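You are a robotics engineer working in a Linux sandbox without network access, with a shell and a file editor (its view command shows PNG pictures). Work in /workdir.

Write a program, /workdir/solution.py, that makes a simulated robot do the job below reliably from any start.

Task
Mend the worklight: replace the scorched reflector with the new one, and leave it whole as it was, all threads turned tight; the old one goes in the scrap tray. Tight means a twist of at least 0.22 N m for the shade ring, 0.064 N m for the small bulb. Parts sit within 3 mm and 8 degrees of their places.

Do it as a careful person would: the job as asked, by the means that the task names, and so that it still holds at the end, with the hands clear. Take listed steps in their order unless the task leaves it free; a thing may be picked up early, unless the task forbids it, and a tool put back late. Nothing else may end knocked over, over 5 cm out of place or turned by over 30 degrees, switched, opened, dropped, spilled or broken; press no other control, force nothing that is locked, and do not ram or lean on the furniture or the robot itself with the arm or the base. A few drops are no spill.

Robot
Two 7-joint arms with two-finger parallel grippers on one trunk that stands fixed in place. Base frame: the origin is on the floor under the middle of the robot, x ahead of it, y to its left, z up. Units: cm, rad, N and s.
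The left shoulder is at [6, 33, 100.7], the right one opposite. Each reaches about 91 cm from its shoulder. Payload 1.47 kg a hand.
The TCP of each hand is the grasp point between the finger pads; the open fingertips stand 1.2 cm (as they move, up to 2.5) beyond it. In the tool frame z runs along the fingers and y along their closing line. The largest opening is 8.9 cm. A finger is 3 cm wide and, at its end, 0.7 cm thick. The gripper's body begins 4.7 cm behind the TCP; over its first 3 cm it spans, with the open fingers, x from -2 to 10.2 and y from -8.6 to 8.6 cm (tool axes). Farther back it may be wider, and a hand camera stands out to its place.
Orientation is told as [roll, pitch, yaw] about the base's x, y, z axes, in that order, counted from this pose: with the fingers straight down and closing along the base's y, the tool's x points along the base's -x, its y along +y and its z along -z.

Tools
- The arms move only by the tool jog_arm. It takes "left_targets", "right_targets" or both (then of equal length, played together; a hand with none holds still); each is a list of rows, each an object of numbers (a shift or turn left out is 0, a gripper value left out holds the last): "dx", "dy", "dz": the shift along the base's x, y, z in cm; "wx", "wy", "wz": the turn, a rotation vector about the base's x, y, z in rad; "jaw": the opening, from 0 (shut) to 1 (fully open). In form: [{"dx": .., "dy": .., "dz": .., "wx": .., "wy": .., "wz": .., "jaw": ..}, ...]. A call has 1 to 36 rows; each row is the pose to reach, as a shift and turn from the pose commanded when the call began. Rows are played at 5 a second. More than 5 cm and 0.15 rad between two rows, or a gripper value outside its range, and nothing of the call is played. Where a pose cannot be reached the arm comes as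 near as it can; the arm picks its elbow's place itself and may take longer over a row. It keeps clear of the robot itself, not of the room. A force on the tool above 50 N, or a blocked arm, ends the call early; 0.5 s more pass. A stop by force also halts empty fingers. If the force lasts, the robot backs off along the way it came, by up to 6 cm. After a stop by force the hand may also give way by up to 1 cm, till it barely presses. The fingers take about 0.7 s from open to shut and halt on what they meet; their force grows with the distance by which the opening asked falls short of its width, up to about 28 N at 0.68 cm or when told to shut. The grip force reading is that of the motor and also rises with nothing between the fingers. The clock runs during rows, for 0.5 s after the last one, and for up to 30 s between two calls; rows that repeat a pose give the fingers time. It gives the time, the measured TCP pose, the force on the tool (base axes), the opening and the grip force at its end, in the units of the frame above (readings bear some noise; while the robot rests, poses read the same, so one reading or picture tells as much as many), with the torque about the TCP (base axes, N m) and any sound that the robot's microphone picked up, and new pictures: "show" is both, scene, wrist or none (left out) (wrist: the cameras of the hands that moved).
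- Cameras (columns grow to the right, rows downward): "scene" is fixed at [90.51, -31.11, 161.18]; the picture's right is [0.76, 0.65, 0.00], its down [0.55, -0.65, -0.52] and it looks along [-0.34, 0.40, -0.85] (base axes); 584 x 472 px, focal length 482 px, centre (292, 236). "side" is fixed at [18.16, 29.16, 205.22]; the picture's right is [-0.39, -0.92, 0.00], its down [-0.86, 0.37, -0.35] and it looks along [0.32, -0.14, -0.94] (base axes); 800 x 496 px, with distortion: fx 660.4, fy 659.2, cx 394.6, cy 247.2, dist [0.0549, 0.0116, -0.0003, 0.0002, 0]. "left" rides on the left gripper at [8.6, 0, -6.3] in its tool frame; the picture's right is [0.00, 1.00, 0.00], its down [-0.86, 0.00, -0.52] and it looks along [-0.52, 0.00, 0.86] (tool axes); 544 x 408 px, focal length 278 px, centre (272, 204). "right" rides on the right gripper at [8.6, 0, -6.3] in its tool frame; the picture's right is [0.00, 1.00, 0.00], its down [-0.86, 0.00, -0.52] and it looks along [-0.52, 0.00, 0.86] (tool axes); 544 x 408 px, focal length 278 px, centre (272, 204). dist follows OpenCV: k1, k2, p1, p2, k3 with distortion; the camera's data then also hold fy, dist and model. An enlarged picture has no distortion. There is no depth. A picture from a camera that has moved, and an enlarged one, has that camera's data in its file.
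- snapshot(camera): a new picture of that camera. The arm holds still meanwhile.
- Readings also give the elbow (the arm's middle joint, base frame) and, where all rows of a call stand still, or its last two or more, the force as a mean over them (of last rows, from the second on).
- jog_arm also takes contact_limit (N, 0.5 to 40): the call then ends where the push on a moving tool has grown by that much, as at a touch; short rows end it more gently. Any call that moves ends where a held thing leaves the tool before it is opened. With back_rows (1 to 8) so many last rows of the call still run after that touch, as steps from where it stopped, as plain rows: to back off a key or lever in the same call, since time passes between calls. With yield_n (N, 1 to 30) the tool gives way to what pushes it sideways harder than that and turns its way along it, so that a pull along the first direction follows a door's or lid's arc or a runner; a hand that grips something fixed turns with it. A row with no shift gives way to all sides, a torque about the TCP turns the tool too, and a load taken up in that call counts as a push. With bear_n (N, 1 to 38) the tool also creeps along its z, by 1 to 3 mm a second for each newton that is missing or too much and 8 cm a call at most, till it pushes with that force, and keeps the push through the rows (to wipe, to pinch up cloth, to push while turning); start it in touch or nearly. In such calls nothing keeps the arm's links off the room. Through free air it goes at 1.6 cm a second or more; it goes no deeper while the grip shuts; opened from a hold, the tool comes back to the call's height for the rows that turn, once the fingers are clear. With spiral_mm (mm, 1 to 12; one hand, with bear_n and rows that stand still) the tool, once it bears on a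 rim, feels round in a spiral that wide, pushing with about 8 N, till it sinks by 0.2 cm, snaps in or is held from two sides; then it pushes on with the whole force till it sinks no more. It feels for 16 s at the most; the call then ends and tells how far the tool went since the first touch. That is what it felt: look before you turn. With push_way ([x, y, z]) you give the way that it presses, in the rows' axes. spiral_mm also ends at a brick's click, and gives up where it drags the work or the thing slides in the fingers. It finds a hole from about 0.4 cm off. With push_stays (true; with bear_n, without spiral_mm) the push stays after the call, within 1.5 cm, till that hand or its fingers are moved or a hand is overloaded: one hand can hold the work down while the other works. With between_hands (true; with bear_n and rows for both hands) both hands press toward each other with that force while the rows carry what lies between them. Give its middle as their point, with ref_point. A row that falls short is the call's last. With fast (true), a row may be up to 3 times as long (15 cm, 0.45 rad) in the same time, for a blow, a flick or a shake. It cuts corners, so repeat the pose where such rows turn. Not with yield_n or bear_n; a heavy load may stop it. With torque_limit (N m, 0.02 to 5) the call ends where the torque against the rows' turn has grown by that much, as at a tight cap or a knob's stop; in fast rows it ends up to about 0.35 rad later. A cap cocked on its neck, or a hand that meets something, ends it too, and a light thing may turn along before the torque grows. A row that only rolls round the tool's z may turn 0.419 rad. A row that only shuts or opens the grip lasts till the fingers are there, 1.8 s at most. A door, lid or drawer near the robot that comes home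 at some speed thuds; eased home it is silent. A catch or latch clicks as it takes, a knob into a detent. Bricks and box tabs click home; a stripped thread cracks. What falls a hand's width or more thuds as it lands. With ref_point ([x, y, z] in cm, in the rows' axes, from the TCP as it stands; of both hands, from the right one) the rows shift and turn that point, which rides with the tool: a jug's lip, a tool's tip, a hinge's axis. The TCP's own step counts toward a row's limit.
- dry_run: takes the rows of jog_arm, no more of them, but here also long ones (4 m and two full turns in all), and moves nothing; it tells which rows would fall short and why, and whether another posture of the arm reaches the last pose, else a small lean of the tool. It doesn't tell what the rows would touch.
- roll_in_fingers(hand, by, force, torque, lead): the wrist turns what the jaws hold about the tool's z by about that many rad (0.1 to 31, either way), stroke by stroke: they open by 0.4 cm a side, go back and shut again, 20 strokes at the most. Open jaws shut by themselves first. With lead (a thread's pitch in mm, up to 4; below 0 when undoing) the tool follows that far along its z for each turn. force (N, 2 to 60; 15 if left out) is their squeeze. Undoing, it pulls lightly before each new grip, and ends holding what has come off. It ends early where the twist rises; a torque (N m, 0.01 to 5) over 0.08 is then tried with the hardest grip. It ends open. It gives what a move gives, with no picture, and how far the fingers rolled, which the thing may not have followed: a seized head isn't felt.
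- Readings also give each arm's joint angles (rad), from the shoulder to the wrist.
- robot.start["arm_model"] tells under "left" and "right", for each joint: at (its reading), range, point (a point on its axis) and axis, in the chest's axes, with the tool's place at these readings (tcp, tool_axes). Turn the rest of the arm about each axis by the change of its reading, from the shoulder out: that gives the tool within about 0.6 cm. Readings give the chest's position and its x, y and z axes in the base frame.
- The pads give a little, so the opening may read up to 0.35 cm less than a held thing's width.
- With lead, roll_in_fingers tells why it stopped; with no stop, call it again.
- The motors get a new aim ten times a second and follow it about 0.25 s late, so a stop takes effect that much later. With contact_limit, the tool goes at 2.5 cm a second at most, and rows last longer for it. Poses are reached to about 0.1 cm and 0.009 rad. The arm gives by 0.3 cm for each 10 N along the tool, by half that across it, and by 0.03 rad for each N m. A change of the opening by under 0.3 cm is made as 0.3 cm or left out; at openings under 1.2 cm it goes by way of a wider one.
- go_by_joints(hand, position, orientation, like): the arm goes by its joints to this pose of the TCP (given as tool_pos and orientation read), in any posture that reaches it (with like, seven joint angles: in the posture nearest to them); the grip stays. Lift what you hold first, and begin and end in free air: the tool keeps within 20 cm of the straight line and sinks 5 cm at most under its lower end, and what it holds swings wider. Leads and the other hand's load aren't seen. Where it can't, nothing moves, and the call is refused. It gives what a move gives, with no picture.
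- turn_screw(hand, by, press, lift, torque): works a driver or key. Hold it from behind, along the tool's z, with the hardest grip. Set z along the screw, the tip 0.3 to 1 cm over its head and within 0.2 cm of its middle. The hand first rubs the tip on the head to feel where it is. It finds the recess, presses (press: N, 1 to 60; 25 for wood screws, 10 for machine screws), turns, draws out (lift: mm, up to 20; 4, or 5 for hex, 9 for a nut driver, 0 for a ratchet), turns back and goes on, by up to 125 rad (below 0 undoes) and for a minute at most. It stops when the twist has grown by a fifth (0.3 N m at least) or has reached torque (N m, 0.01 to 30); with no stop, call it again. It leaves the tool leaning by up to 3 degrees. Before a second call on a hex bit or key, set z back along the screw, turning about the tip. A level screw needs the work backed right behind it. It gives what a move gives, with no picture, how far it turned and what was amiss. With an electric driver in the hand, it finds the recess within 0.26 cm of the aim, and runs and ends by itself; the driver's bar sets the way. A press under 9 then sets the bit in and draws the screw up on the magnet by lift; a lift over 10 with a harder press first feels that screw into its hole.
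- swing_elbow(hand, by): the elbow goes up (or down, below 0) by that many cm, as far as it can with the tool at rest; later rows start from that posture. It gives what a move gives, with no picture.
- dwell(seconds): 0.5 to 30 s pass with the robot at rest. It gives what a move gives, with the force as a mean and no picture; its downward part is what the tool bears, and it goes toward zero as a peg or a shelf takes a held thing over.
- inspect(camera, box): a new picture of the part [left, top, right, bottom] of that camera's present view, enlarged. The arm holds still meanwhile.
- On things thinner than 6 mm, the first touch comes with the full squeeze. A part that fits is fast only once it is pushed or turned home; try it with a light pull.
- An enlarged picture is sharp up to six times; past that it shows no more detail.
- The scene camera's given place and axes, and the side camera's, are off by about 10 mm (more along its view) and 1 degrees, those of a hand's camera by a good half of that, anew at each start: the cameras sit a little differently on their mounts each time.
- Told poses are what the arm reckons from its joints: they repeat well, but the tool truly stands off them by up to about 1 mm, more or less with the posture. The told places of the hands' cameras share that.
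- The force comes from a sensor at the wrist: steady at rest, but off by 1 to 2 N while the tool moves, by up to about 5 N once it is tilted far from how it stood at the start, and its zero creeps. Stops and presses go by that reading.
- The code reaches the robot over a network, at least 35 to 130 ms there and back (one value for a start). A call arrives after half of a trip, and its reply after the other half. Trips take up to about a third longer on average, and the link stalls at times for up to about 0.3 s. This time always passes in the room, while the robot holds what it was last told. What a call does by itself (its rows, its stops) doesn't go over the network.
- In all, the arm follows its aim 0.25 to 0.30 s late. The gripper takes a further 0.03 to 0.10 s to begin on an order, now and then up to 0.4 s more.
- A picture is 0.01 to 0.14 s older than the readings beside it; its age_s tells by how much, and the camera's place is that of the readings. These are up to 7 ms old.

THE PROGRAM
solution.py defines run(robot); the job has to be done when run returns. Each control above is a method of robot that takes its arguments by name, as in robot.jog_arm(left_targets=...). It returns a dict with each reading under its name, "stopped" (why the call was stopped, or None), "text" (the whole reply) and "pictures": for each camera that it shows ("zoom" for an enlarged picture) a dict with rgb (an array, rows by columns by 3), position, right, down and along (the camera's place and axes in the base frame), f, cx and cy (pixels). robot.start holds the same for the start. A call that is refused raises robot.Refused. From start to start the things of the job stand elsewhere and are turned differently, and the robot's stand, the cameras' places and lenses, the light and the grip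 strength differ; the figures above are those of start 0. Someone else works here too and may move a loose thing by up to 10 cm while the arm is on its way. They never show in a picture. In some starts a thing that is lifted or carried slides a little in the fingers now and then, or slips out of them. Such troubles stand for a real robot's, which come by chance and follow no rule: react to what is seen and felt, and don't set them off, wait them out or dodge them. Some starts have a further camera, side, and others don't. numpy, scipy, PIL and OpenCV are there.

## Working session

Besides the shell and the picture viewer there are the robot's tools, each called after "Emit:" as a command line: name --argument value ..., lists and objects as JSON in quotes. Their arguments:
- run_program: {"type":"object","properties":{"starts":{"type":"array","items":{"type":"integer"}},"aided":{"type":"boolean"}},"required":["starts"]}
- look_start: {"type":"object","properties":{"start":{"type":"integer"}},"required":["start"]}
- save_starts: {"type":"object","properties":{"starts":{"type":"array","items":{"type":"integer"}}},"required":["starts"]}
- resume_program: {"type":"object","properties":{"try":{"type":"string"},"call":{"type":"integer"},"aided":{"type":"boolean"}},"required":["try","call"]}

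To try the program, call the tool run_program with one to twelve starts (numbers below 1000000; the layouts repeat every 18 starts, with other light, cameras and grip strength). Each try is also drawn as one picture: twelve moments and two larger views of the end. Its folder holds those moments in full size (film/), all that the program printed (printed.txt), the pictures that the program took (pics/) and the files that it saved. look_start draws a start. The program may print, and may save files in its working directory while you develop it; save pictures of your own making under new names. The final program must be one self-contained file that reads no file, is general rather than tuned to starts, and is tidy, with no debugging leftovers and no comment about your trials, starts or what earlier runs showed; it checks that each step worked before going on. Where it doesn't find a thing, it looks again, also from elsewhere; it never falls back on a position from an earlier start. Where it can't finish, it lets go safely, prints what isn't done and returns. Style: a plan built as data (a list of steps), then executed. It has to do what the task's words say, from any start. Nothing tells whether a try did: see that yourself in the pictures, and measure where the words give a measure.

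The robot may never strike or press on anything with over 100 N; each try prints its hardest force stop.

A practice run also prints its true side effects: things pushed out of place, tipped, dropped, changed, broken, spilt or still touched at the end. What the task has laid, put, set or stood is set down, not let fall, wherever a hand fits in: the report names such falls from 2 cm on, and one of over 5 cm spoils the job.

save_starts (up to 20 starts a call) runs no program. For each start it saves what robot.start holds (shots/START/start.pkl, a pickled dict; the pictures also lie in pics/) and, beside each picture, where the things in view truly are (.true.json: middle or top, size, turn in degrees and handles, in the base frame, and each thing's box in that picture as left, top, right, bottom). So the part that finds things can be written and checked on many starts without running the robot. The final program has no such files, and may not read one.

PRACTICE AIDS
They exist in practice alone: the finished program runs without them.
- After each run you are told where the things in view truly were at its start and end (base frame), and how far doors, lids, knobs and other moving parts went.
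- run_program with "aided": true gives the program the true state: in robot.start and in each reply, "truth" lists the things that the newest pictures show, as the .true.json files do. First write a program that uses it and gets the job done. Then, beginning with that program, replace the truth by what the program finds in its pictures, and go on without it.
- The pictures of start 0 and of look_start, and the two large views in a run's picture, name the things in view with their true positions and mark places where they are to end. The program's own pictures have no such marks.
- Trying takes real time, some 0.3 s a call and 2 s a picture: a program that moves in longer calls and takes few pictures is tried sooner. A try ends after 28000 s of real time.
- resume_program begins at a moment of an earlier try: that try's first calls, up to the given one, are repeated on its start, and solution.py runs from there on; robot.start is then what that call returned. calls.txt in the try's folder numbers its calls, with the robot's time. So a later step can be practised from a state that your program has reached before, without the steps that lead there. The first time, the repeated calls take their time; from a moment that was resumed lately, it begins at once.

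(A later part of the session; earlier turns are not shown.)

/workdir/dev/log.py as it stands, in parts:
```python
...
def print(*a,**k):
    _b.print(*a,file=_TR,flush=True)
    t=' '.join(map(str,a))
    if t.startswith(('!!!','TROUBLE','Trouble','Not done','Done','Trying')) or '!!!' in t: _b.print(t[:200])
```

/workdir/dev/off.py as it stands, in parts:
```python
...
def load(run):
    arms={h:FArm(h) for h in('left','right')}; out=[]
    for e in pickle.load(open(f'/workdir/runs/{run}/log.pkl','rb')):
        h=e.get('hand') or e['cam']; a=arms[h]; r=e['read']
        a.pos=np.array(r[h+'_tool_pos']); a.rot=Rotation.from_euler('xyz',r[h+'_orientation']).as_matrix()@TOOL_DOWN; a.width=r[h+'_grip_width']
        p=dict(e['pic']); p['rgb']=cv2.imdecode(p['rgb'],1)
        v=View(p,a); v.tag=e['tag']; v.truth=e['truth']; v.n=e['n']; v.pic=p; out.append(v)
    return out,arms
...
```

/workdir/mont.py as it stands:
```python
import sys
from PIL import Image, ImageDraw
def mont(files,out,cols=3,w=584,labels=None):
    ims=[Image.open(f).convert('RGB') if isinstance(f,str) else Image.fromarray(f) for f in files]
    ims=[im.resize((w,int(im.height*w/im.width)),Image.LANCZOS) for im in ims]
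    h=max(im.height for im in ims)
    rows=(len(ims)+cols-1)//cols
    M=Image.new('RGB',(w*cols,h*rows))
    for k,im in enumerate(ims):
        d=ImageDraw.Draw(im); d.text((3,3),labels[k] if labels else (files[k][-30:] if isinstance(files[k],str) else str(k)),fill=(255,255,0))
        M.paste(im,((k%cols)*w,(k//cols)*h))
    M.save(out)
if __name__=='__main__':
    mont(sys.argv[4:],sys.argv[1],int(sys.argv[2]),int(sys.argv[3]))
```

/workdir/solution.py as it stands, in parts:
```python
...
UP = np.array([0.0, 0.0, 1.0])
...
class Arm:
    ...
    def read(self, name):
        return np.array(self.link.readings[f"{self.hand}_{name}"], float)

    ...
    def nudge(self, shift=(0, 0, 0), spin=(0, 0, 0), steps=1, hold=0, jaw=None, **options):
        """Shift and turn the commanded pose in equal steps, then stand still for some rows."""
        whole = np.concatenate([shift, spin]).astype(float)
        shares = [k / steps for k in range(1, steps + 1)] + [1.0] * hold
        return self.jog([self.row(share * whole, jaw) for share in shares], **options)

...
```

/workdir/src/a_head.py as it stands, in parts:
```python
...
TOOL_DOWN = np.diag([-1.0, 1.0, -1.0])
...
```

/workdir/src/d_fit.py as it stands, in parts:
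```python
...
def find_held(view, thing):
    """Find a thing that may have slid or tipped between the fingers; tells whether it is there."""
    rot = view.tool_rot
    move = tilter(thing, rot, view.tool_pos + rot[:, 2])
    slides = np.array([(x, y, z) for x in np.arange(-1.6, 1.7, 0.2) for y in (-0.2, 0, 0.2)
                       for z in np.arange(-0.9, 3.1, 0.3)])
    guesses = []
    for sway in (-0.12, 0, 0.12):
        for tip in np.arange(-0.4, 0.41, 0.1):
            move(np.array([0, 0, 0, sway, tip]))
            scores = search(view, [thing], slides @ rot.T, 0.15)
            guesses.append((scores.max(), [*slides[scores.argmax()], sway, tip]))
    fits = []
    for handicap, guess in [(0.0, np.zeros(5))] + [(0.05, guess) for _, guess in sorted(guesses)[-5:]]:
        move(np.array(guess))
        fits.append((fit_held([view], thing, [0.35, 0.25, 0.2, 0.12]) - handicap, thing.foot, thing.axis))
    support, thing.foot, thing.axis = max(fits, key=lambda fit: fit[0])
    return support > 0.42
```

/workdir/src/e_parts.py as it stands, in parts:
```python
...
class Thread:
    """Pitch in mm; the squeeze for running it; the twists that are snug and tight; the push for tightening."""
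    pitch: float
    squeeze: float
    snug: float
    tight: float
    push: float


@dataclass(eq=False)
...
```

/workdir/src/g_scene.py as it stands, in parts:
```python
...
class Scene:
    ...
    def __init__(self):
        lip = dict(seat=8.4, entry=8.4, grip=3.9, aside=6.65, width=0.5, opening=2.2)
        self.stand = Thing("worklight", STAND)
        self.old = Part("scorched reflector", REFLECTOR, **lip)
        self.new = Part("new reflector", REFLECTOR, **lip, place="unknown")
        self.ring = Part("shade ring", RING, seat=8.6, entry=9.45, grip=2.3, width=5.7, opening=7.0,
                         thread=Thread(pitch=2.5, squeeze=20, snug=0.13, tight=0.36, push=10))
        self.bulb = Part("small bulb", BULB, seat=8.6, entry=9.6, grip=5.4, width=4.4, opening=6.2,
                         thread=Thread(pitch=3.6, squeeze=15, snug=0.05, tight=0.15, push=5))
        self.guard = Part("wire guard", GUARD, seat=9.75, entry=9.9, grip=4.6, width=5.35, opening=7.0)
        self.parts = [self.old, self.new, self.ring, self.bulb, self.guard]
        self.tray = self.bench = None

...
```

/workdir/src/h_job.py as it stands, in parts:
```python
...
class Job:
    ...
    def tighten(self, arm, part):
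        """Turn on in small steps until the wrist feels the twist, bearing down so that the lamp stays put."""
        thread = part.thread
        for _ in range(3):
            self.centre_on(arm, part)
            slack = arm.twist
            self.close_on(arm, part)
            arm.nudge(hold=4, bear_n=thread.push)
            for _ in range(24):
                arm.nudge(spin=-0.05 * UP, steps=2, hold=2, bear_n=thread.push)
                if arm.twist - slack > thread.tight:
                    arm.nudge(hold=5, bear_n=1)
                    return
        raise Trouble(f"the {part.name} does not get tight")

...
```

```bash
cd /workdir; cat dev/log.py dev/spy2.py dev/q.sh dev/p.sh dev/sh.py dev/off.py dev/t14.py; ls runs | tail -8; ls runs/030_start18
```

```text
# ---- development harness
import pickle as _pk, time as _tm
np.set_printoptions(precision=2,suppress=True)
class Spy:
    def __init__(s,robot):
        s._r=robot; s.start=robot.start; s.Refused=robot.Refused; s.log=[]; s.T={}; s.last=robot.start; s.n=0; s.tag=''; s.verbose=True
        s._see(robot.start)
    def _see(s,r):
        for t in r.get('truth') or []:
            if 'centre' in t: s.T[t['name']]=t
    def c(s,n): return np.array(s.T[n]['centre'])
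    def __getattr__(s,name):
        def f(**kw):
            r=getattr(s._r,name)(**kw); s.n+=1; s._see(r)
            if 'left_tool_pos' in r: s.last=r
            h=kw.get('hand') or kw.get('camera') or ('left' if 'left_targets' in kw else 'right')
            for cam,p in (r.get('pictures') or {}).items():
                q=dict(p); q['rgb']=cv2.imencode('.png',p['rgb'],[cv2.IMWRITE_PNG_COMPRESSION,1])[1]
                if h in('left','right'): s.log.append(dict(n=s.n,tag=s.tag,cam=cam,hand=h,pic=q,read={k:v for k,v in s.last.items() if k.startswith(h+'_')},truth={t['name']:t for t in r.get('truth') or [] if 'centre' in t}))
            if s.verbose and name not in('snapshot','inspect') and h in('left','right'):
                ex=[l[:110] for l in r['text'].split('\n') if not l.startswith(('left_','right_','chest','clock')) and 'joints allow' not in l]
                o={k:v for k,v in kw.items() if not k.endswith('targets') and k!='hand'}
                print(f"   #{s.n} {name[:4]} {h[0]} t{r['clock']:.0f}",r[h+'_tool_pos'],r[h+'_orientation'],'F',r.get(h+'_mean force',r[h+'_wrist_force']),'T',r[h+'_wrist_torque'][2],'w',r[h+'_grip_width'],'j7',r[h+'_joint angles'][6],o or '',ex or '')
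            return r
        return f
    def save(s): _pk.dump(s.log,open('log.pkl','wb'))

import builtins as _b
_TR=open('trace.txt','w')
def print(*a,**k):
    _b.print(*a,file=_TR,flush=True)
    t=' '.join(map(str,a))
    if t.startswith(('!!!','TROUBLE','Trouble','Not done','Done','Trying')) or '!!!' in t: _b.print(t[:200])

# ---- development: trace methods and compare with the truth
HH={'worklight':10.6,'scorched reflector':3,'new reflector':3,'shade ring':1.9,'small bulb':7.35,'wire guard':7.25}
_S={}
def _cmp(t):
    spy=_S['spy']; d=spy.T.get(t.name)
    if not d or t.name not in HH: return ''
    e=t.at(HH[t.name]/2)-np.array(d['centre']); ti=np.degrees(angle_between(t.axis,UP))
    return f"{t.name[:9]}@{t.foot} {getattr(t,'place','')} err{e} tilt {ti:.0f}/{d['tilt']}"+(' ???' if np.linalg.norm(e)>.4 else '')
def _wrap(cls,name):
    raw=cls.__dict__[name]; static=isinstance(raw,staticmethod); f=raw.__func__ if static else raw
    def g(*a,**k):
        spy=_S['spy']; ts=[x for x in a if isinstance(x,Thing)]; old=spy.tag; spy.tag=name+':'+(ts[0].name if ts else '')
        t0=_tm.process_time()
        try: r=f(*a,**k)
        finally: spy.tag=old
        if name in('fit_mount','aim_at_socket','find_lamp','survey'): ts=[_S['job'].scene.stand]
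        x=''
        if name=='check_hold': x=f'hold {ts[0].hold.foot} {ts[0].hold.axis[:2]*100}'
        if name=='fit_mount': x=f'{a[1].hand} {a[1].mount[:3]} {a[1].mount[3:]*100}'
        if name in('find_tray','map_bench'): d=spy.T.get('scrap tray'); tr=_S['job'].scene.tray; x=f"{tr.foot} {np.degrees(tr.yaw):.0f} true {d and (d['centre'],d['yaw'])}"
        if name=='choose_grip': x=f'{r[0].arm.hand} {r[0].foot} {r[0].axis}'
        print(name.upper(),_cmp(ts[0]) if ts else '',round(float(r),2) if isinstance(r,(float,bool,np.floating,np.bool_)) else '',x,f'cpu{_tm.process_time()-t0:.0f}' if _tm.process_time()-t0>3 else '')
        return r
    g.__name__=name; setattr(cls,name,staticmethod(g) if static else g)
for _n in _JOBM: _wrap(Job,_n)
for _n in _SCENEM: _wrap(Scene,_n)
PLAN=[(w,getattr(Job,a.__name__),b) for w,a,b in PLAN]
_init=Job.__init__
def _i(self,robot): _init(self,robot); _S['job']=self
Job.__init__=_i
_rec=Job.recover
def _r(self):
    spy=_S['spy']; spy.tag='recover'
    if spy.start.get('truth'):
        spy.snapshot(camera='scene')
        print('TRUTH',' | '.join(f"{n[:9]} {spy.T[n]['centre']} t{spy.T[n]['tilt']} y{spy.T[n]['yaw']}" for n in HH if n in spy.T))
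    _rec(self)
Job.recover=_r
_run=run
def run(robot):
    spy=_S['spy']=Spy(robot)
    try: _run(spy)
    finally: spy.save(); _pk.dump({a.hand:a.mount for a in _S['job'].arms},open('mounts.pkl','wb'))
#!/bin/bash
# q.sh run [grep] : method-level trace
grep -v '^ *#' runs/$1/trace.txt | grep -v '^\.$' | grep -E "${2:-.}" | sed 's/  */ /g' | cut -c1-${3:-190}
#!/bin/bash
# p.sh run from to : compact view of trace.txt
sed -n "${2:-1},${3:-9999}p" runs/$1/trace.txt | grep -v '^\.$' | grep -v '^ *T: ' | sed -e 's/jog_ //; s/, /,/g; s/stopped in row/row/; s/the force on the tool changed.*/TOUCH/; s/^ *//' | cut -c1-${4:-230}
exec(open('/workdir/dev/off.py').read())
V,arms=load(sys.argv[1]); sel=sys.argv[2]
if sel=='list': print([(v.n,v.tag) for v in V if v.focal<280])
else:
    ns=[int(x) for x in sel.split(',')]; W=[v for n in ns for v in V if v.n==n]
    mont([u8(v.rgb) for v in W],'/workdir/v/a.png',int(sys.argv[3]),int(sys.argv[4]),[f'{v.n} {v.tag}' for v in W])
"""offline helpers: load the source parts and logged pictures"""
import pickle,glob,sys,os
sys.path.insert(0,'/workdir')
from mont import mont
for _f in sorted(glob.glob('/workdir/src/*.py')): exec(compile(open(_f).read(),_f,'exec'))
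np.set_printoptions(precision=3,suppress=True,linewidth=160)
class FArm:
    def __init__(s,h): s.hand=h; s.mount=np.zeros(6); s.side=1 if h=='left' else -1
def load(run):
    arms={h:FArm(h) for h in('left','right')}; out=[]
    for e in pickle.load(open(f'/workdir/runs/{run}/log.pkl','rb')):
        h=e.get('hand') or e['cam']; a=arms[h]; r=e['read']
        a.pos=np.array(r[h+'_tool_pos']); a.rot=Rotation.from_euler('xyz',r[h+'_orientation']).as_matrix()@TOOL_DOWN; a.width=r[h+'_grip_width']
        p=dict(e['pic']); p['rgb']=cv2.imdecode(p['rgb'],1)
        v=View(p,a); v.tag=e['tag']; v.truth=e['truth']; v.n=e['n']; v.pic=p; out.append(v)
    return out,arms
def u8(a): return np.clip(a,0,255).astype(np.uint8)
def draw(v,things,blockers=(),crop=None,mag=2):
    im=cv2.resize(u8(v.rgb),None,fx=mag,fy=mag,interpolation=cv2.INTER_CUBIC); allp=[]
    for t in things:
        P,N,C=t.outline(v,[o for o in (*things,*blockers) if o is not t]); ok=v.shows(P)
        px=v.project(P); allp.append(px)
        for p,o in zip(px,ok): cv2.circle(im,tuple(np.rint(((p+.5)*mag-.5)*8).astype(int)),8,(0,255,0) if o else (255,0,255),-1,cv2.LINE_AA,3)
    if crop:
        a=np.concatenate(allp); c=(a.min(0)+a.max(0))/2*mag; h=(a.max(0)-a.min(0)).max()/2*mag*crop
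        M=np.array([[1,0,h-c[0]],[0,1,h-c[1]]]); im=cv2.warpAffine(im,M,(int(2*h),int(2*h)))
    return im
def truths(V):
    T={}
    for v in V: T.update(v.truth)
    return T
def calib(views,arm,things,blockers=(),verbose=False):
    home=[t.foot.copy() for t in things]; seen=[]
    for v in views:
        for t,h in zip(things,home): t.foot=h.copy()
        best=(-9,None)
        for dz in(-1.6,-.8,0,.8,1.6):
            sh=level_shifts(2.5,.25)+dz*UP; sc=search(v,things,sh,.16,blockers)
            if sc.max()>best[0]: best=(sc.max(),sh[sc.argmax()])
        shifter(things,np.eye(3))(best[1])
        sup=fit_edges(sightings_of([v],things,blockers),shifter(things,np.eye(3)),[.5]*3,[.4,.25,.15])
        seen.append(things[0].foot-home[0])
        if verbose: print('   ',round(best[0],2),seen[-1],np.array(sup))
    A=np.vstack([np.hstack([np.eye(3)[:,:2],-v.tool_rot]) for v in views]); x=np.linalg.lstsq(A,np.concatenate(seen),rcond=None)[0]
    for t,h in zip(things,home): t.foot=h+[x[0],x[1],0]
    m0=arm.mount+np.r_[x[2:],0,0,0]; mv=shifter(things,np.eye(3)[:2])
    def ap(val):
        mv(val[:2]); arm.mount=m0+val[2:]
    ap(np.zeros(8))
    return fit_edges(sightings_of(views,things,blockers),ap,[.5]*5+[.012]*3,[.3,.2,.12,.1])
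SH={'worklight':'STAND','scorched reflector':'REFLECTOR','new reflector':'REFLECTOR','shade ring':'RING','small bulb':'BULB','wire guard':'GUARD'}
HH={'worklight':10.6,'scorched reflector':3,'new reflector':3,'shade ring':1.9,'small bulb':7.4,'wire guard':7.3}
def tthing(T,n): return Thing(n,globals()[SH[n]],np.array(T[n]['centre'])-UP*HH[n]/2)
def loadcal(run):
    V,arms=load(run); T={}
    for v in V: T={**T,**v.truth}; v.T=T
    for h,a in arms.items():
        W=[v for v in V if v.arm is a and (v.tag.startswith('cal') or v.tag=='') and v.focal<280][:3]
        if os.path.exists(f'/workdir/runs/{run}/mounts.pkl'): a.mount=pickle.load(open(f'/workdir/runs/{run}/mounts.pkl','rb'))[h]; continue
        if not W: continue
        r,g=tthing(W[-1].T,'scorched reflector'),tthing(W[-1].T,'wire guard'); z=r.foot[:2].copy()
        r.foot[2]=80.4; g.foot[2]=81.75
        r.shape=REFLECTOR; g.shape=GUARD
        calib(W,a,[r,g]); a.off=r.foot[:2]-z
    return V,arms
exec(open('/workdir/dev/off.py').read())
import collections,time
rng=np.random.default_rng(0); res=collections.defaultdict(list)
for r in sys.argv[1].split(','):
  V,arms=loadcal(r)
  for v0,v in zip(V,V[1:]):
    tg,_,nm=v.tag.partition(':')
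    if v.focal<280 or tg not in('check_hold','held','above') or (len(sys.argv)>2 and sys.argv[2] not in nm): continue
    c=np.array(v.T[nm]['centre']); R=v.tool_rot; H=HH[nm]
    for trial in range(2):
        t=tthing(v.T,nm); t.axis=-R[:,2] if 'refl' not in nm else UP; t.foot=c-H/2*t.axis
        d=np.zeros(5) if trial==0 else rng.uniform([-.6,0,-2,-.1*('bulb' in nm),-.2],[.6,0,0,.1*('bulb' in nm),.2])
        tilter(t,R,v.tool_pos+R[:,2])(d); t0=time.time()
        ok=find_held(v0,t); s=fit_held([v0,v],t,[.2,.12,.1]); e=(t.at(H/2)-c)@R; ti=np.degrees(angle_between(t.axis,UP))-v.T[nm]['tilt']
        res[nm[-9:],trial].append([*e,ti,s,time.time()-t0])
        if not ok or np.abs(e).max()>.3 or abs(ti)>2.5: print(r,v.n,nm,trial,ok,e,round(ti,1),round(s,2),d)
for k,R in sorted(res.items()):
    R=np.array(R); print(k,len(R),'mean',R[:,:4].mean(0).round(2),'sd',R[:,:4].std(0).round(2),'sup>%.2f t%.1f'%(R[:,4].min(),R[:,5].mean()))
027_start18
028_start18
029_start18
029_start20
030_start18
030_start20
030_start23
030_start27
calls.txt
film
film.png
log.pkl
pics
printed.txt
solution.py
trace.txt
```

```bash
cd /workdir; python - <<'E'
import re
p='src/h_job.py'; s=open(p).read()
s=s.replace("""            for _ in range(24):
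                arm.nudge(spin=-0.05 * UP, steps=2, hold=2, bear_n=thread.push)""","""            for _ in range(int(1.2 / thread.step)):
                arm.nudge(spin=-thread.step * UP, steps=2, hold=2, bear_n=thread.push)""")
open(p,'w').write(s)
p='src/e_parts.py'; s=open(p).read()
s=s.replace('''the twists that are snug and tight; the push for tightening."""''','''the twists that are snug and tight; push and step to tighten."""''').replace("    push: float\n","    push: float\n    step: float\n")
open(p,'w').write(s)
p='src/g_scene.py'; s=open(p).read()
s=s.replace("tight=0.36, push=10)","tight=0.36, push=10, step=0.05)").replace("tight=0.15, push=5)","tight=0.16, push=5, step=0.025)")
open(p,'w').write(s)
p='src/d_fit.py'; s=open(p).read()
s=s.replace("return support > 0.42","return support > 0.33")
open(p,'w').write(s)
E
cat src/*.py > solution.py; python -c "import solution"
```

```text
(no output)
```

Emit:
run_program --starts '[18]'

```text
start 18: the program ran to its end; ended at 728 s after 313 calls; force stops 0; side effects: none; picture: runs/031_start18/film.png
truly, at the start (base frame, cm): worklight middle [60.0, 11.2, 77.3], turned -48.0 degrees; new reflector middle [60.3, 31.2, 73.5], turned 154.0 degrees; shade ring middle [60.0, 11.2, 81.5], turned -48.0 degrees; small bulb middle [60.0, 11.2, 84.3], turned -48.0 degrees; wire guard middle [60.0, 11.2, 85.4], turned -48.0 degrees; scorched reflector middle [60.0, 11.2, 81.9], turned -48.0 degrees; scrap tray top [65.6, -11.7, 72.4], turned -102.0 degrees; scrap tray middle [65.6, -11.7, 73.7], turned -102.0 degrees
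truly, at the end (base frame, cm): worklight middle [59.9, 11.2, 77.3], turned -50.0 degrees; new reflector middle [60.0, 11.3, 81.9], turned 133.0 degrees; shade ring middle [59.9, 11.2, 81.5], turned 131.0 degrees; small bulb middle [59.9, 11.2, 84.3], turned 129.0 degrees; wire guard middle [59.9, 11.2, 85.4], turned 9.0 degrees; scorched reflector middle [65.4, -11.5, 73.9], turned -5.0 degrees; scrap tray top [65.6, -11.7, 72.4], turned -102.0 degrees
truly, parts that move: pliers handle turns from 0 (shut) to 36 (open) degrees: 0 at the start, 0 to 0 on the way, 0 at the end; outlet switch turns from -12 (shut) to 12 (open) degrees: -12 at the start, -12 to -12 on the way, -12 at the end
Done: the worklight is whole again, and the scorched reflector is in the tray.
```

```bash
cd /workdir; grep -l "dry_run" runs/*/calls.txt | head -3; grep -h -i "dry" runs/*/printed.txt | head -5 | cut -c1-400; cat dev/model.py | cut -c1-1500; dev/q.sh 030_start23 | tail -22; tail -5 runs/030_start23/trace.txt | cut -c1-400
```

```text
ARM_MODEL={'left': {'at': [1.43292, -0.74159, -0.82257, 2.17869, -0.51871, 1.52926, -2.35358], 'range': [[-3.05433, 3.05433], [-2.02458, 2.05949], [-3.05433, 3.05433], [-0.05236, 3.15905], [-3.05433, 3.05433], [-1.65806, 3.10669], [-3.05433, 3.05433]], 'point': [[6.0, 33.0, 0.0], [6.0, 33.0, 0.0], [3.28, 52.6, 21.61], [7.45, 50.52, 24.02], [34.54, 28.8, 29.24], [34.54, 28.8, 29.24], [39.9, 23.44, 19.52]], 'axis': [[0.0, 0.0, -1.0], [0.9905, 0.1375, 0.0], [0.0929, -0.669, -0.7374], [0.5996, 0.6289, -0.495], [-0.7055, 0.7073, 0.044], [0.708, 0.7062, 0.0003], [0.0015, -0.002, 1.0]], 'slides': [False, False, False, False, False, False, False], 'tcp': [39.87, 23.47, 4.54], 'tool_axes': [[-1.0, -0.0013, 0.0015], [-0.0013, 1.0, 0.002], [-0.0015, 0.002,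 -1.0]]}, 'right': {'at': [0.52046, 0.00035, 0.06807, 1.86558, 0.0007, 1.27758, -2.55167], 'range': [[-3.05433, 3.05433], [-2.02458, 2.05949], [-3.05433, 3.05433], [-0.05236, 3.15905], [-3.05433, 3.05433], [-1.65806, 3.10669], [-3.05433, 3.05433]], 'point': [[6.0, -33.0, 0.0], [6.0, -33.0, 0.0], [6.01, -33.0, 29.3], [10.37, -30.08, 29.3], [39.51, -10.64, 26.75], [39.51, -10.64, 26.75], [45.81, -6.43, 17.04]], 'axis': [[0.0, 0.0, 1.0], [-0.4972, 0.8676, 0.0], [0.0003, 0.0001, 1.0], [-0.5551, 0.8318, 0.0], [0.7959, 0.5311, -0.2908], [-0.5549, 0.8319, 0.0006], [-0.0019, -0.0005, -1.0]], 'slides': [False, False, False, False, False, False, False], 'tcp': [45.78, -6.44, 2.06], 'tool_axes': [[-1.0, 0.0017, 0.0019], [0.0017, 1.0, -0.0005], [-
SIGHT shade rin@[66.94 -3.98 72.07] table err[0.14 0.02 0.12] tilt 0/0 0.02 
LET_GO shade rin@[66.94 -3.98 72.07] table err[0.14 0.02 0.12] tilt 0/0 
FIND_TRAY [ 73. -31. 72.07] -0 true ([73.0, -31.3, 73.7], -91.0) 
CHOOSE_GRIP scorched @[72.16 12.39 80.47] lamp err[0.16 0.09 0.07] tilt 0/0 right [-1.25 6.65 4.05] [ 0.3 0. -0.96] 
Trouble: the right arm fell short.
TRUTH worklight [72.0, 12.4, 77.3] t0 y-86.0 | scorched [72.0, 12.3, 81.9] t0 y-86.0 | new refle [69.6, 35.8, 73.5] t0 y103.0 | shade rin [66.8, -4.0, 72.9] t0 y-110.0 | small bul [72.1, 50.
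Trouble: the right arm fell short.
TRUTH worklight [72.0, 12.4, 77.3] t0 y-86.0 | scorched [72.0, 12.3, 81.9] t0 y-86.0 | new refle [69.6, 35.8, 73.5] t0 y103.0 | shade rin [66.8, -4.0, 72.9] t0 y-110.0 | small bul [72.1, 50.
Trouble: the right arm fell short.
TRUTH worklight [72.0, 12.4, 77.3] t0 y-86.0 | scorched [72.0, 12.3, 81.9] t0 y-86.0 | new refle [69.6, 35.8, 73.5] t0 y103.0 | shade rin [66.8, -4.0, 72.9] t0 y-110.0 | small bul [72.1, 50.
FIND_TRAY [ 73. -31. 72.07] -0 true ([73.0, -31.3, 73.7], -91.0) 
CHOOSE_GRIP scorched @[72.16 12.39 80.47] lamp err[0.16 0.09 0.07] tilt 0/0 right [-1.25 6.65 4.05] [ 0.3 0. -0.96] 
Trouble: the right arm fell short.
TRUTH worklight [72.0, 12.4, 77.3] t0 y-86.0 | scorched [72.0, 12.3, 81.9] t0 y-86.0 | new refle [69.6, 35.8, 73.5] t0 y103.0 | shade rin [66.8, -4.0, 72.9] t0 y-110.0 | small bul [72.1, 50.
Trouble: the right arm fell short.
TRUTH worklight [72.0, 12.4, 77.3] t0 y-86.0 | scorched [72.0, 12.3, 81.9] t0 y-86.0 | new refle [69.6, 35.8, 73.5] t0 y103.0 | shade rin [66.8, -4.0, 72.9] t0 y-110.0 | small bul [72.1, 50.
Trouble: the right arm fell short.
TRUTH worklight [72.0, 12.4, 77.3] t0 y-86.0 | scorched [72.0, 12.3, 81.9] t0 y-86.0 | new refle [69.6, 35.8, 73.5] t0 y103.0 | shade rin [66.8, -4.0, 72.9] t0 y-110.0 | small bul [72.1, 50.
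Trouble: the right arm fell short.
TRUTH worklight [72.0, 12.4, 77.3] t0 y-86.0 | scorched [72.0, 12.3, 81.9] t0 y-86.0 | new refle [69.6, 35.8, 73.5] t0 y103.0 | shade rin [66.8, -4.0, 72.9] t0 y-110.0 | small bul [72.1, 50.
Trouble: the right arm fell short.
Not done: put the scorched reflector in the scrap tray; put on the new reflector; screw the shade ring tight; screw the bulb tight; snap on the guard; take the hands clear.
   #172 jog_ r t414 [67.17, 6.22, 97.58] [0.03, 0.325, -2.141] F [0.3, -0.1, -0.2] T 0.02 w 8.15 j7 -0.007  ['right hand out of reach, approached as far as the arm can: row 1 (row 1: joint 1 at its end (1 is at the shoul']
   #173 jog_ r t415 [67.17, 6.12, 97.96] [0.03, 0.325, -2.141] F [0.3, 0.3, 0.1] T 0.01 w 8.15 j7 -0.01  ['right hand out of reach, approached as far as the arm can: row 1 (row 1: joint 1 at its end (1 is at the shoul']
   #174 jog_ r t415 [67.14, 6.08, 98.29] [0.031, 0.324, -2.15] F [0.1, 0.1, -0.1] T 0.01 w 8.15 j7 -0.002  ['right hand out of reach, approached as far as the arm can: row 1 (row 1: joint 1 at its end (1 is at the shoul']
Trouble: the right arm fell short.
Not done: put the scorched reflector in the scrap tray; put on the new reflector; screw the shade ring tight; screw the bulb tight; snap on the guard; take the hands clear.
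```

```bash
cd /workdir; python - <<'E'
import pickle
L=pickle.load(open('runs/030_start23/log.pkl','rb'))
for e in L:
    if e['cam']=='right': r=e['read']; print(e['n'],e['tag'][:22],r['right_tool_pos'],r['right_orientation'],r['right_joint angles'],r['right_elbow'])
E
grep -n "joint 1" runs/030_start23/trace.txt | head -3 | cut -c1-250; grep -h -o "row [0-9]*: [a-z][^(]*" runs/0[23]*/trace.txt | sed 's/row [0-9]*//' | sort | uniq -c | sort -rn | head
```

```text
10 survey: [51.02, -12.9, 114.02] [0.007, 0.541, -3.138] [0.29, -0.312, 0.195, 2.051, -0.237, 0.93, 0.586] [1.81, -33.18, 130.2]
12 survey: [51.02, -39.09, 113.94] [-0.005, 0.538, 3.142] [0.241, -0.504, -0.325, 2.204, -0.136, 0.885, -0.033] [-3.08, -37.0, 128.79]
15  [70.87, 11.81, 94.68] [0.34, -0.213, -0.427] [0.586, 0.97, 0.044, 0.778, -0.042, 0.993, -2.131] [28.5, -17.8, 112.9]
17  [70.88, 11.97, 94.66] [0.019, 0.4, -2.501] [0.707, 0.988, -0.243, 0.764, 0.229, 1.007, -0.106] [27.5, -16.19, 112.61]
19  [70.91, 11.86, 94.56] [-0.361, -0.184, 1.723] [0.829, 1.028, -0.56, 0.768, 0.546, 1.04, 1.876] [26.59, -14.7, 111.99]
121 find_tray: [72.54, -30.9, 96.18] [-0.005, 0.537, -3.117] [2.334, -0.56, -2.168, 1.778, -0.806, 0.59, 0.52] [21.61, -43.0, 124.0]
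146 find_tray: [71.98, -30.99, 96.11] [-0.005, 0.534, -3.11] [2.096, -1.103, -1.576, 1.744, -1.461, 1.072, 0.749] [23.7, -52.99, 113.9]
125:   #122 jog_ r t367 [66.89, 7.42, 89.75] [0.024, 0.3, -2.12] F [0.4, -0.3, -0.2] T 0.04 w 2.24 j7 0.019  ['right hand out of reach, approached as far as the arm can: row 14 (row 14: joint 1 at its end (1 is at the sho']
126:   #123 jog_ r t368 [66.9, 7.47, 89.77] [0.026, 0.3, -2.121] F [0.3, 0.0, 0.2] T 0.02 w 2.24 j7 0.021  ['right hand out of reach, approached as far as the arm can: row 1 (row 1: joint 1 at its end (1 is at the shoul']
127:   #124 jog_ r t369 [66.89, 7.47, 89.78] [0.026, 0.3, -2.121] F [0.3, 0.0, -0.1] T 0.02 w 2.24 j7 0.021  ['right hand out of reach, approached as far as the arm can: row 1 (row 1: joint 1 at its end (1 is at the shoul']
     36 : joint 1 at its end 
      1 : the arm is stretched; short by 0.3 cm']
```

```bash
cd /workdir; cp solution.py dev/clean_031.py; cat > solution.py <<'E'
import numpy as np
def run(robot):
    def show(r): print({k:v for k,v in r.items() if k not in('pictures','truth')})
    show(robot.dry_run(right_targets=[dict(dx=2.0)]))
    show(robot.dry_run(right_targets=[dict(dx=21.0,dy=12,dz=-5,wy=0.3)]))
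    show(robot.dry_run(right_targets=[dict(dx=21.0,dy=12,dz=-5,wy=0.3),dict(dx=41.0,dy=22,dz=-5,wy=0.3)]))
    show(robot.dry_run(right_targets=[dict(dx=5.0,dy=-10,dz=-5,wz=-2.0),dict(dx=5.0,dy=-10,dz=-5,wz=-4.0),dict(dx=5.0,dy=-10,dz=-5,wz=-6.2)]))
E
```

```text
(no output)
```

Emit:
run_program --starts '[23]' --aided true

```text
start 23: the program ran to its end; ended at 0 s after 4 calls; force stops 0; side effects: none; picture: runs/032_start23/film.png
truly, at the start (base frame, cm): worklight middle [72.0, 12.3, 77.3], turned -86.0 degrees; new reflector middle [69.6, 35.8, 73.5], turned 103.0 degrees; shade ring middle [72.0, 12.3, 81.5], turned -86.0 degrees; small bulb middle [72.0, 12.3, 84.3], turned -86.0 degrees; wire guard middle [72.0, 12.3, 85.4], turned -86.0 degrees; scorched reflector middle [72.0, 12.3, 81.9], turned -86.0 degrees; scrap tray top [73.0, -31.3, 72.4], turned -91.0 degrees
truly, at the end (base frame, cm): worklight middle [72.0, 12.3, 77.3], turned -86.0 degrees; new reflector middle [69.6, 35.8, 73.5], turned 103.0 degrees; shade ring middle [72.0, 12.3, 81.5], turned -86.0 degrees; small bulb middle [72.0, 12.3, 84.3], turned -86.0 degrees; wire guard middle [72.0, 12.3, 85.4], turned -86.0 degrees; scorched reflector middle [72.0, 12.3, 81.9], turned -86.0 degrees; scrap tray top [73.0, -31.3, 72.4], turned -91.0 degrees
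{'stopped': None, 'text': 'every row is in reach', 'every row is in reach': ''}
{'stopped': None, 'text': 'right hand would fall short: row 1 (row 1: the arm is stretched; short by 1.6 cm and 0.017 rad; no clear posture reaches the last pose from here; it does with the tool turned by [0.175, -0.192, -0.052] rad about the base axes)', 'right hand would fall short': 'row 1 (row 1: the arm is stretched; short by 1.6 cm and 0.017 rad; no clear posture reaches the last pose from here; it does with the tool turned by [0.175, -0.192, -0.052] rad about the base axes)'}
{'stopped': None, 'text': 'right hand would fall short: row 1, 2 (row 1: the arm is stretched; short by 1.6 cm and 0.017 rad; no clear posture reaches the last pose from here)', 'right hand would fall short': 'row 1, 2 (row 1: the arm is stretched; short by 1.6 cm and 0.017 rad; no clear posture reaches the last pose from here)'}
{'stopped': None, 'text': 'every row is in reach', 'every row is in reach': ''}
```

```bash
cd /workdir; python - <<'E'
import pickle
for run in ('030_start18','030_start20','030_start23','030_start27'):
  L=pickle.load(open(f'runs/{run}/log.pkl','rb'))
  for h in('left','right'):
    out=[];last=None
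    for e in L:
        if e['cam']==h:
            j=e['read'][h+'_joint angles'][:3]
            if last is None or abs(j[2]-last[2])>.45: out.append(f"{e['n']}{e['tag'][:6]}({j[0]:.1f},{j[1]:.1f},{j[2]:.1f})"); last=j
    print(run,h[0],' '.join(out))
E
```

```text
030_start18 l 6survey(0.6,-0.3,-0.1) 8survey(0.6,-0.6,-0.6) 28(1.3,0.8,-1.3) 69check_(1.0,0.6,-0.8) 86sight:(0.5,0.5,-0.2) 99check_(0.9,0.6,-0.7) 120sight:(0.4,0.5,-0.1) 150sight:(0.5,0.6,-0.6) 205screw_(-0.1,0.6,0.5) 225sight:(0.0,0.6,-0.3) 251screw_(0.0,0.5,0.4) 267sight:(0.3,0.8,-0.2)
030_start18 r 10survey(0.1,-0.3,0.3) 12survey(0.1,-0.5,-0.2) 116find_t(1.2,0.4,-0.9) 145find_t(2.6,-0.4,-2.2)
030_start20 l 6survey(0.7,-0.3,-0.1) 26(1.1,0.7,-0.9) 73check_(0.7,0.5,-0.5) 125sight:(0.3,0.6,0.0) 154sight:(0.5,0.6,-0.6) 208screw_(-0.0,0.7,0.6) 214screw_(0.4,0.6,0.0)
030_start20 r 10survey(0.4,-0.3,0.1) 12survey(0.4,-0.5,-0.4) 120find_t(2.2,-0.4,-1.9)
030_start23 l 6survey(0.4,-0.3,0.1) 8survey(0.3,-0.5,-0.4) 92sight:(0.3,1.0,0.0) 102check_(0.5,1.0,-0.4) 107check_(0.5,1.2,0.1)
030_start23 r 10survey(0.3,-0.3,0.2) 12survey(0.2,-0.5,-0.3) 121find_t(2.3,-0.6,-2.2) 146find_t(2.1,-1.1,-1.6)
030_start27 l 6survey(-0.0,-0.3,0.5) 8survey(-0.1,-0.5,-0.1)
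030_start27 r 10survey(-2.0,0.3,2.7) 25(-0.5,0.9,1.3) 29(-0.2,0.6,0.6) 73check_(0.5,1.1,0.0) 119unscre(-0.2,0.7,0.6) 130check_(0.2,0.6,-0.2) 172sight:(0.6,1.2,0.4) 203sight:(0.1,0.5,-0.2)
```

```bash
cd /workdir; cp dev/clean_031.py solution.py; ls shots | head -30 | tr '\n' ' '; ls shots/0/pics; python - <<'E'
import sys,glob,numpy as np
from PIL import Image
from mont import mont
ims=[np.array(Image.open(glob.glob(f'shots/{k}/pics/*scene.png')[0]).convert('RGB')) for k in range(0,18,2)]
mont(ims,'v/a.png',3,520,[str(k) for k in range(0,18,2)])
E
```

```text
0 1 10 11 12 13 14 15 16 17 2 3 4 5 6 7 8 9 000_left.json
000_left.png
000_left.true.json
000_right.json
000_right.png
000_right.true.json
000_scene.json
000_scene.png
000_scene.true.json
000_side.json
000_side.png
000_side.true.json
```

View /workdir/v/a.png

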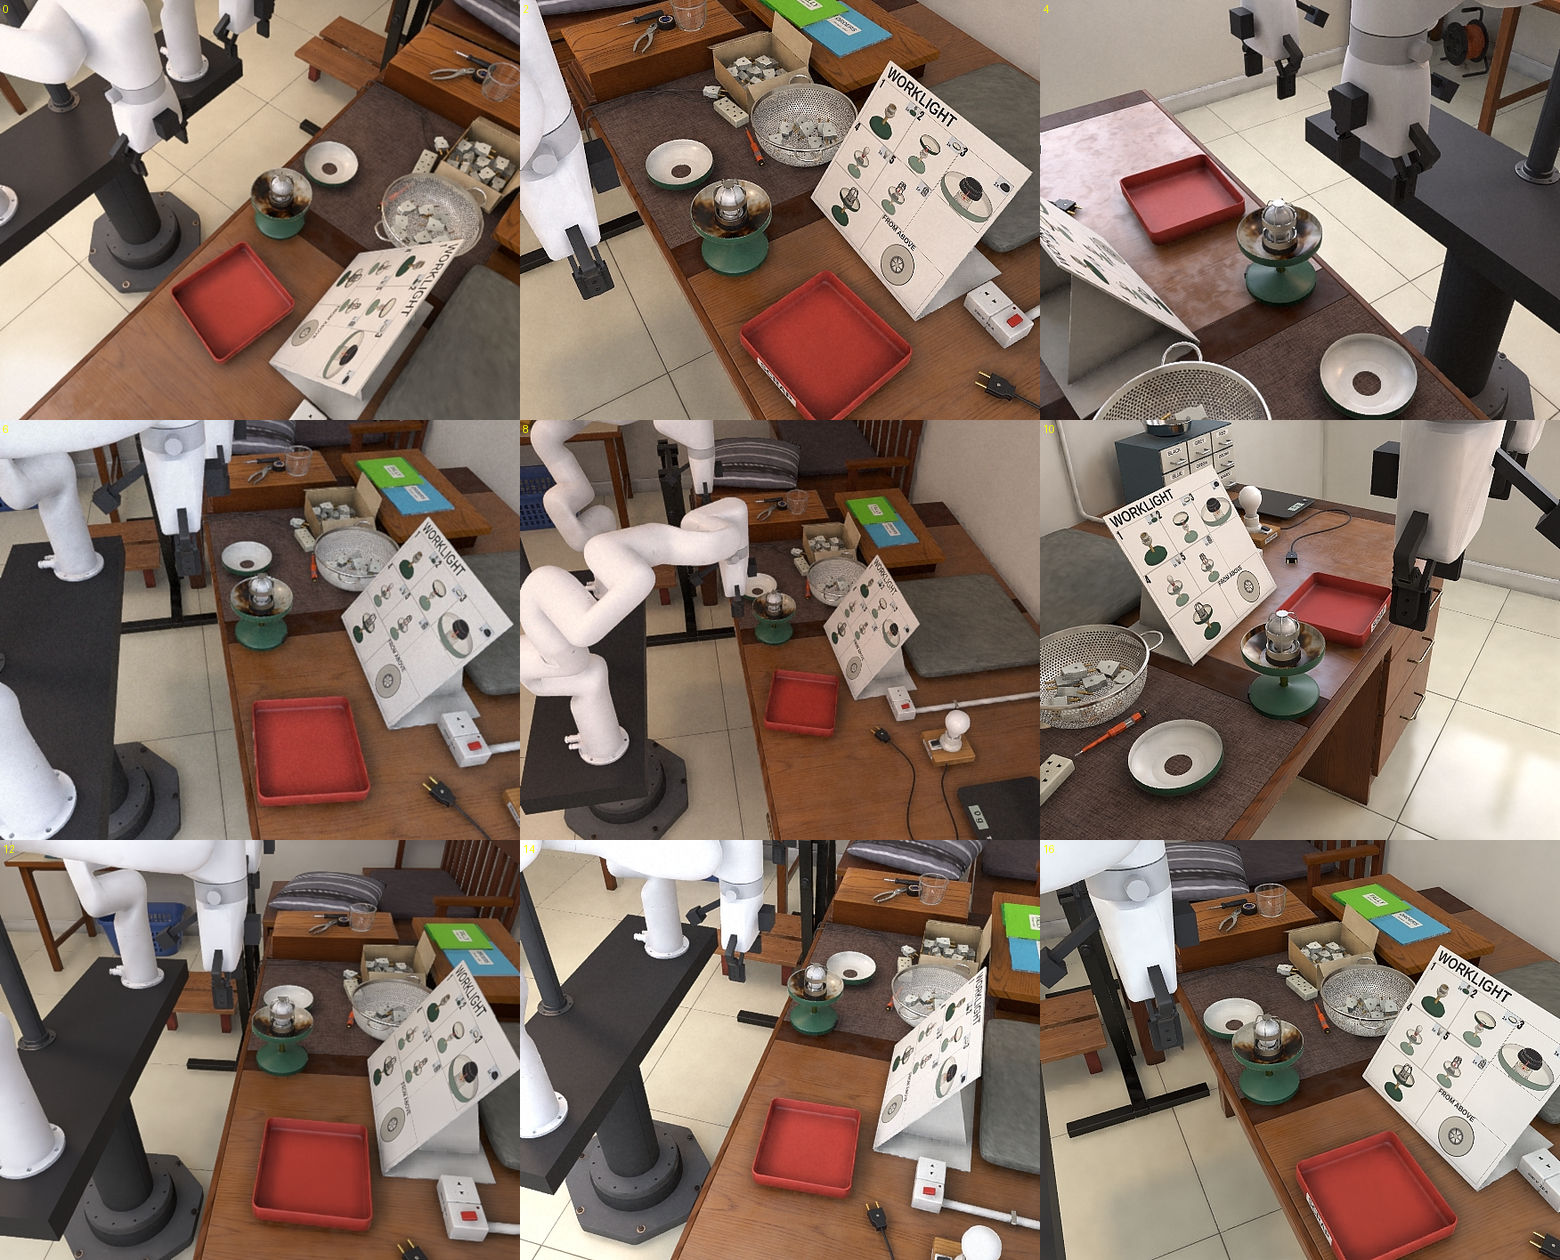

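```bash
cd /workdir; python - <<'E'
exec(open('dev/off.py').read())
import json
from PIL import Image
out=[]
for k,hand in((4,'left'),(10,'left'),(2,'right'),(6,'left'),(0,'right'),(16,'right')):
    st=pickle.load(open(f'shots/{k}/start.pkl','rb')); p=st['pictures']['scene']
    pos=np.array(st[hand+'_tool_pos']); R=Rotation.from_euler('xyz',st[hand+'_orientation']).as_matrix()@TOOL_DOWN
    A=np.array([p['right'],p['down'],p['along']])
    def pr(P): l=(P-p['position'])@A.T; return l[...,:2]/l[...,2:]*p['f']+[p['cx'],p['cy']]
    c=pr(pos-R[:,2]*8); s=p['f']/((pos-p['position'])@A[2]); h=15*s; m=260/h
    M=np.array([[m,0,260-m*c[0]],[0,m,260-m*c[1]]]); im=cv2.warpAffine(np.array(p['rgb']),M,(520,520),flags=cv2.INTER_CUBIC)
    for z,x0,x1,w in((-4.7,-2,2,8.6),(-9,-3.75,3.75,5),(-5,7,10.2,2)):
        P=pos+np.array([(x0,-w,z),(x1,-w,z),(x1,w,z),(x0,w,z)])@R.T
        cv2.polylines(im,[np.rint(pr(P)*m+M[:,2]).astype(np.int32)],True,(0,255,0),1,cv2.LINE_AA)
    out.append(im)
mont(out,'v/a.png',3,520)
E
```

```text
(no output)
```

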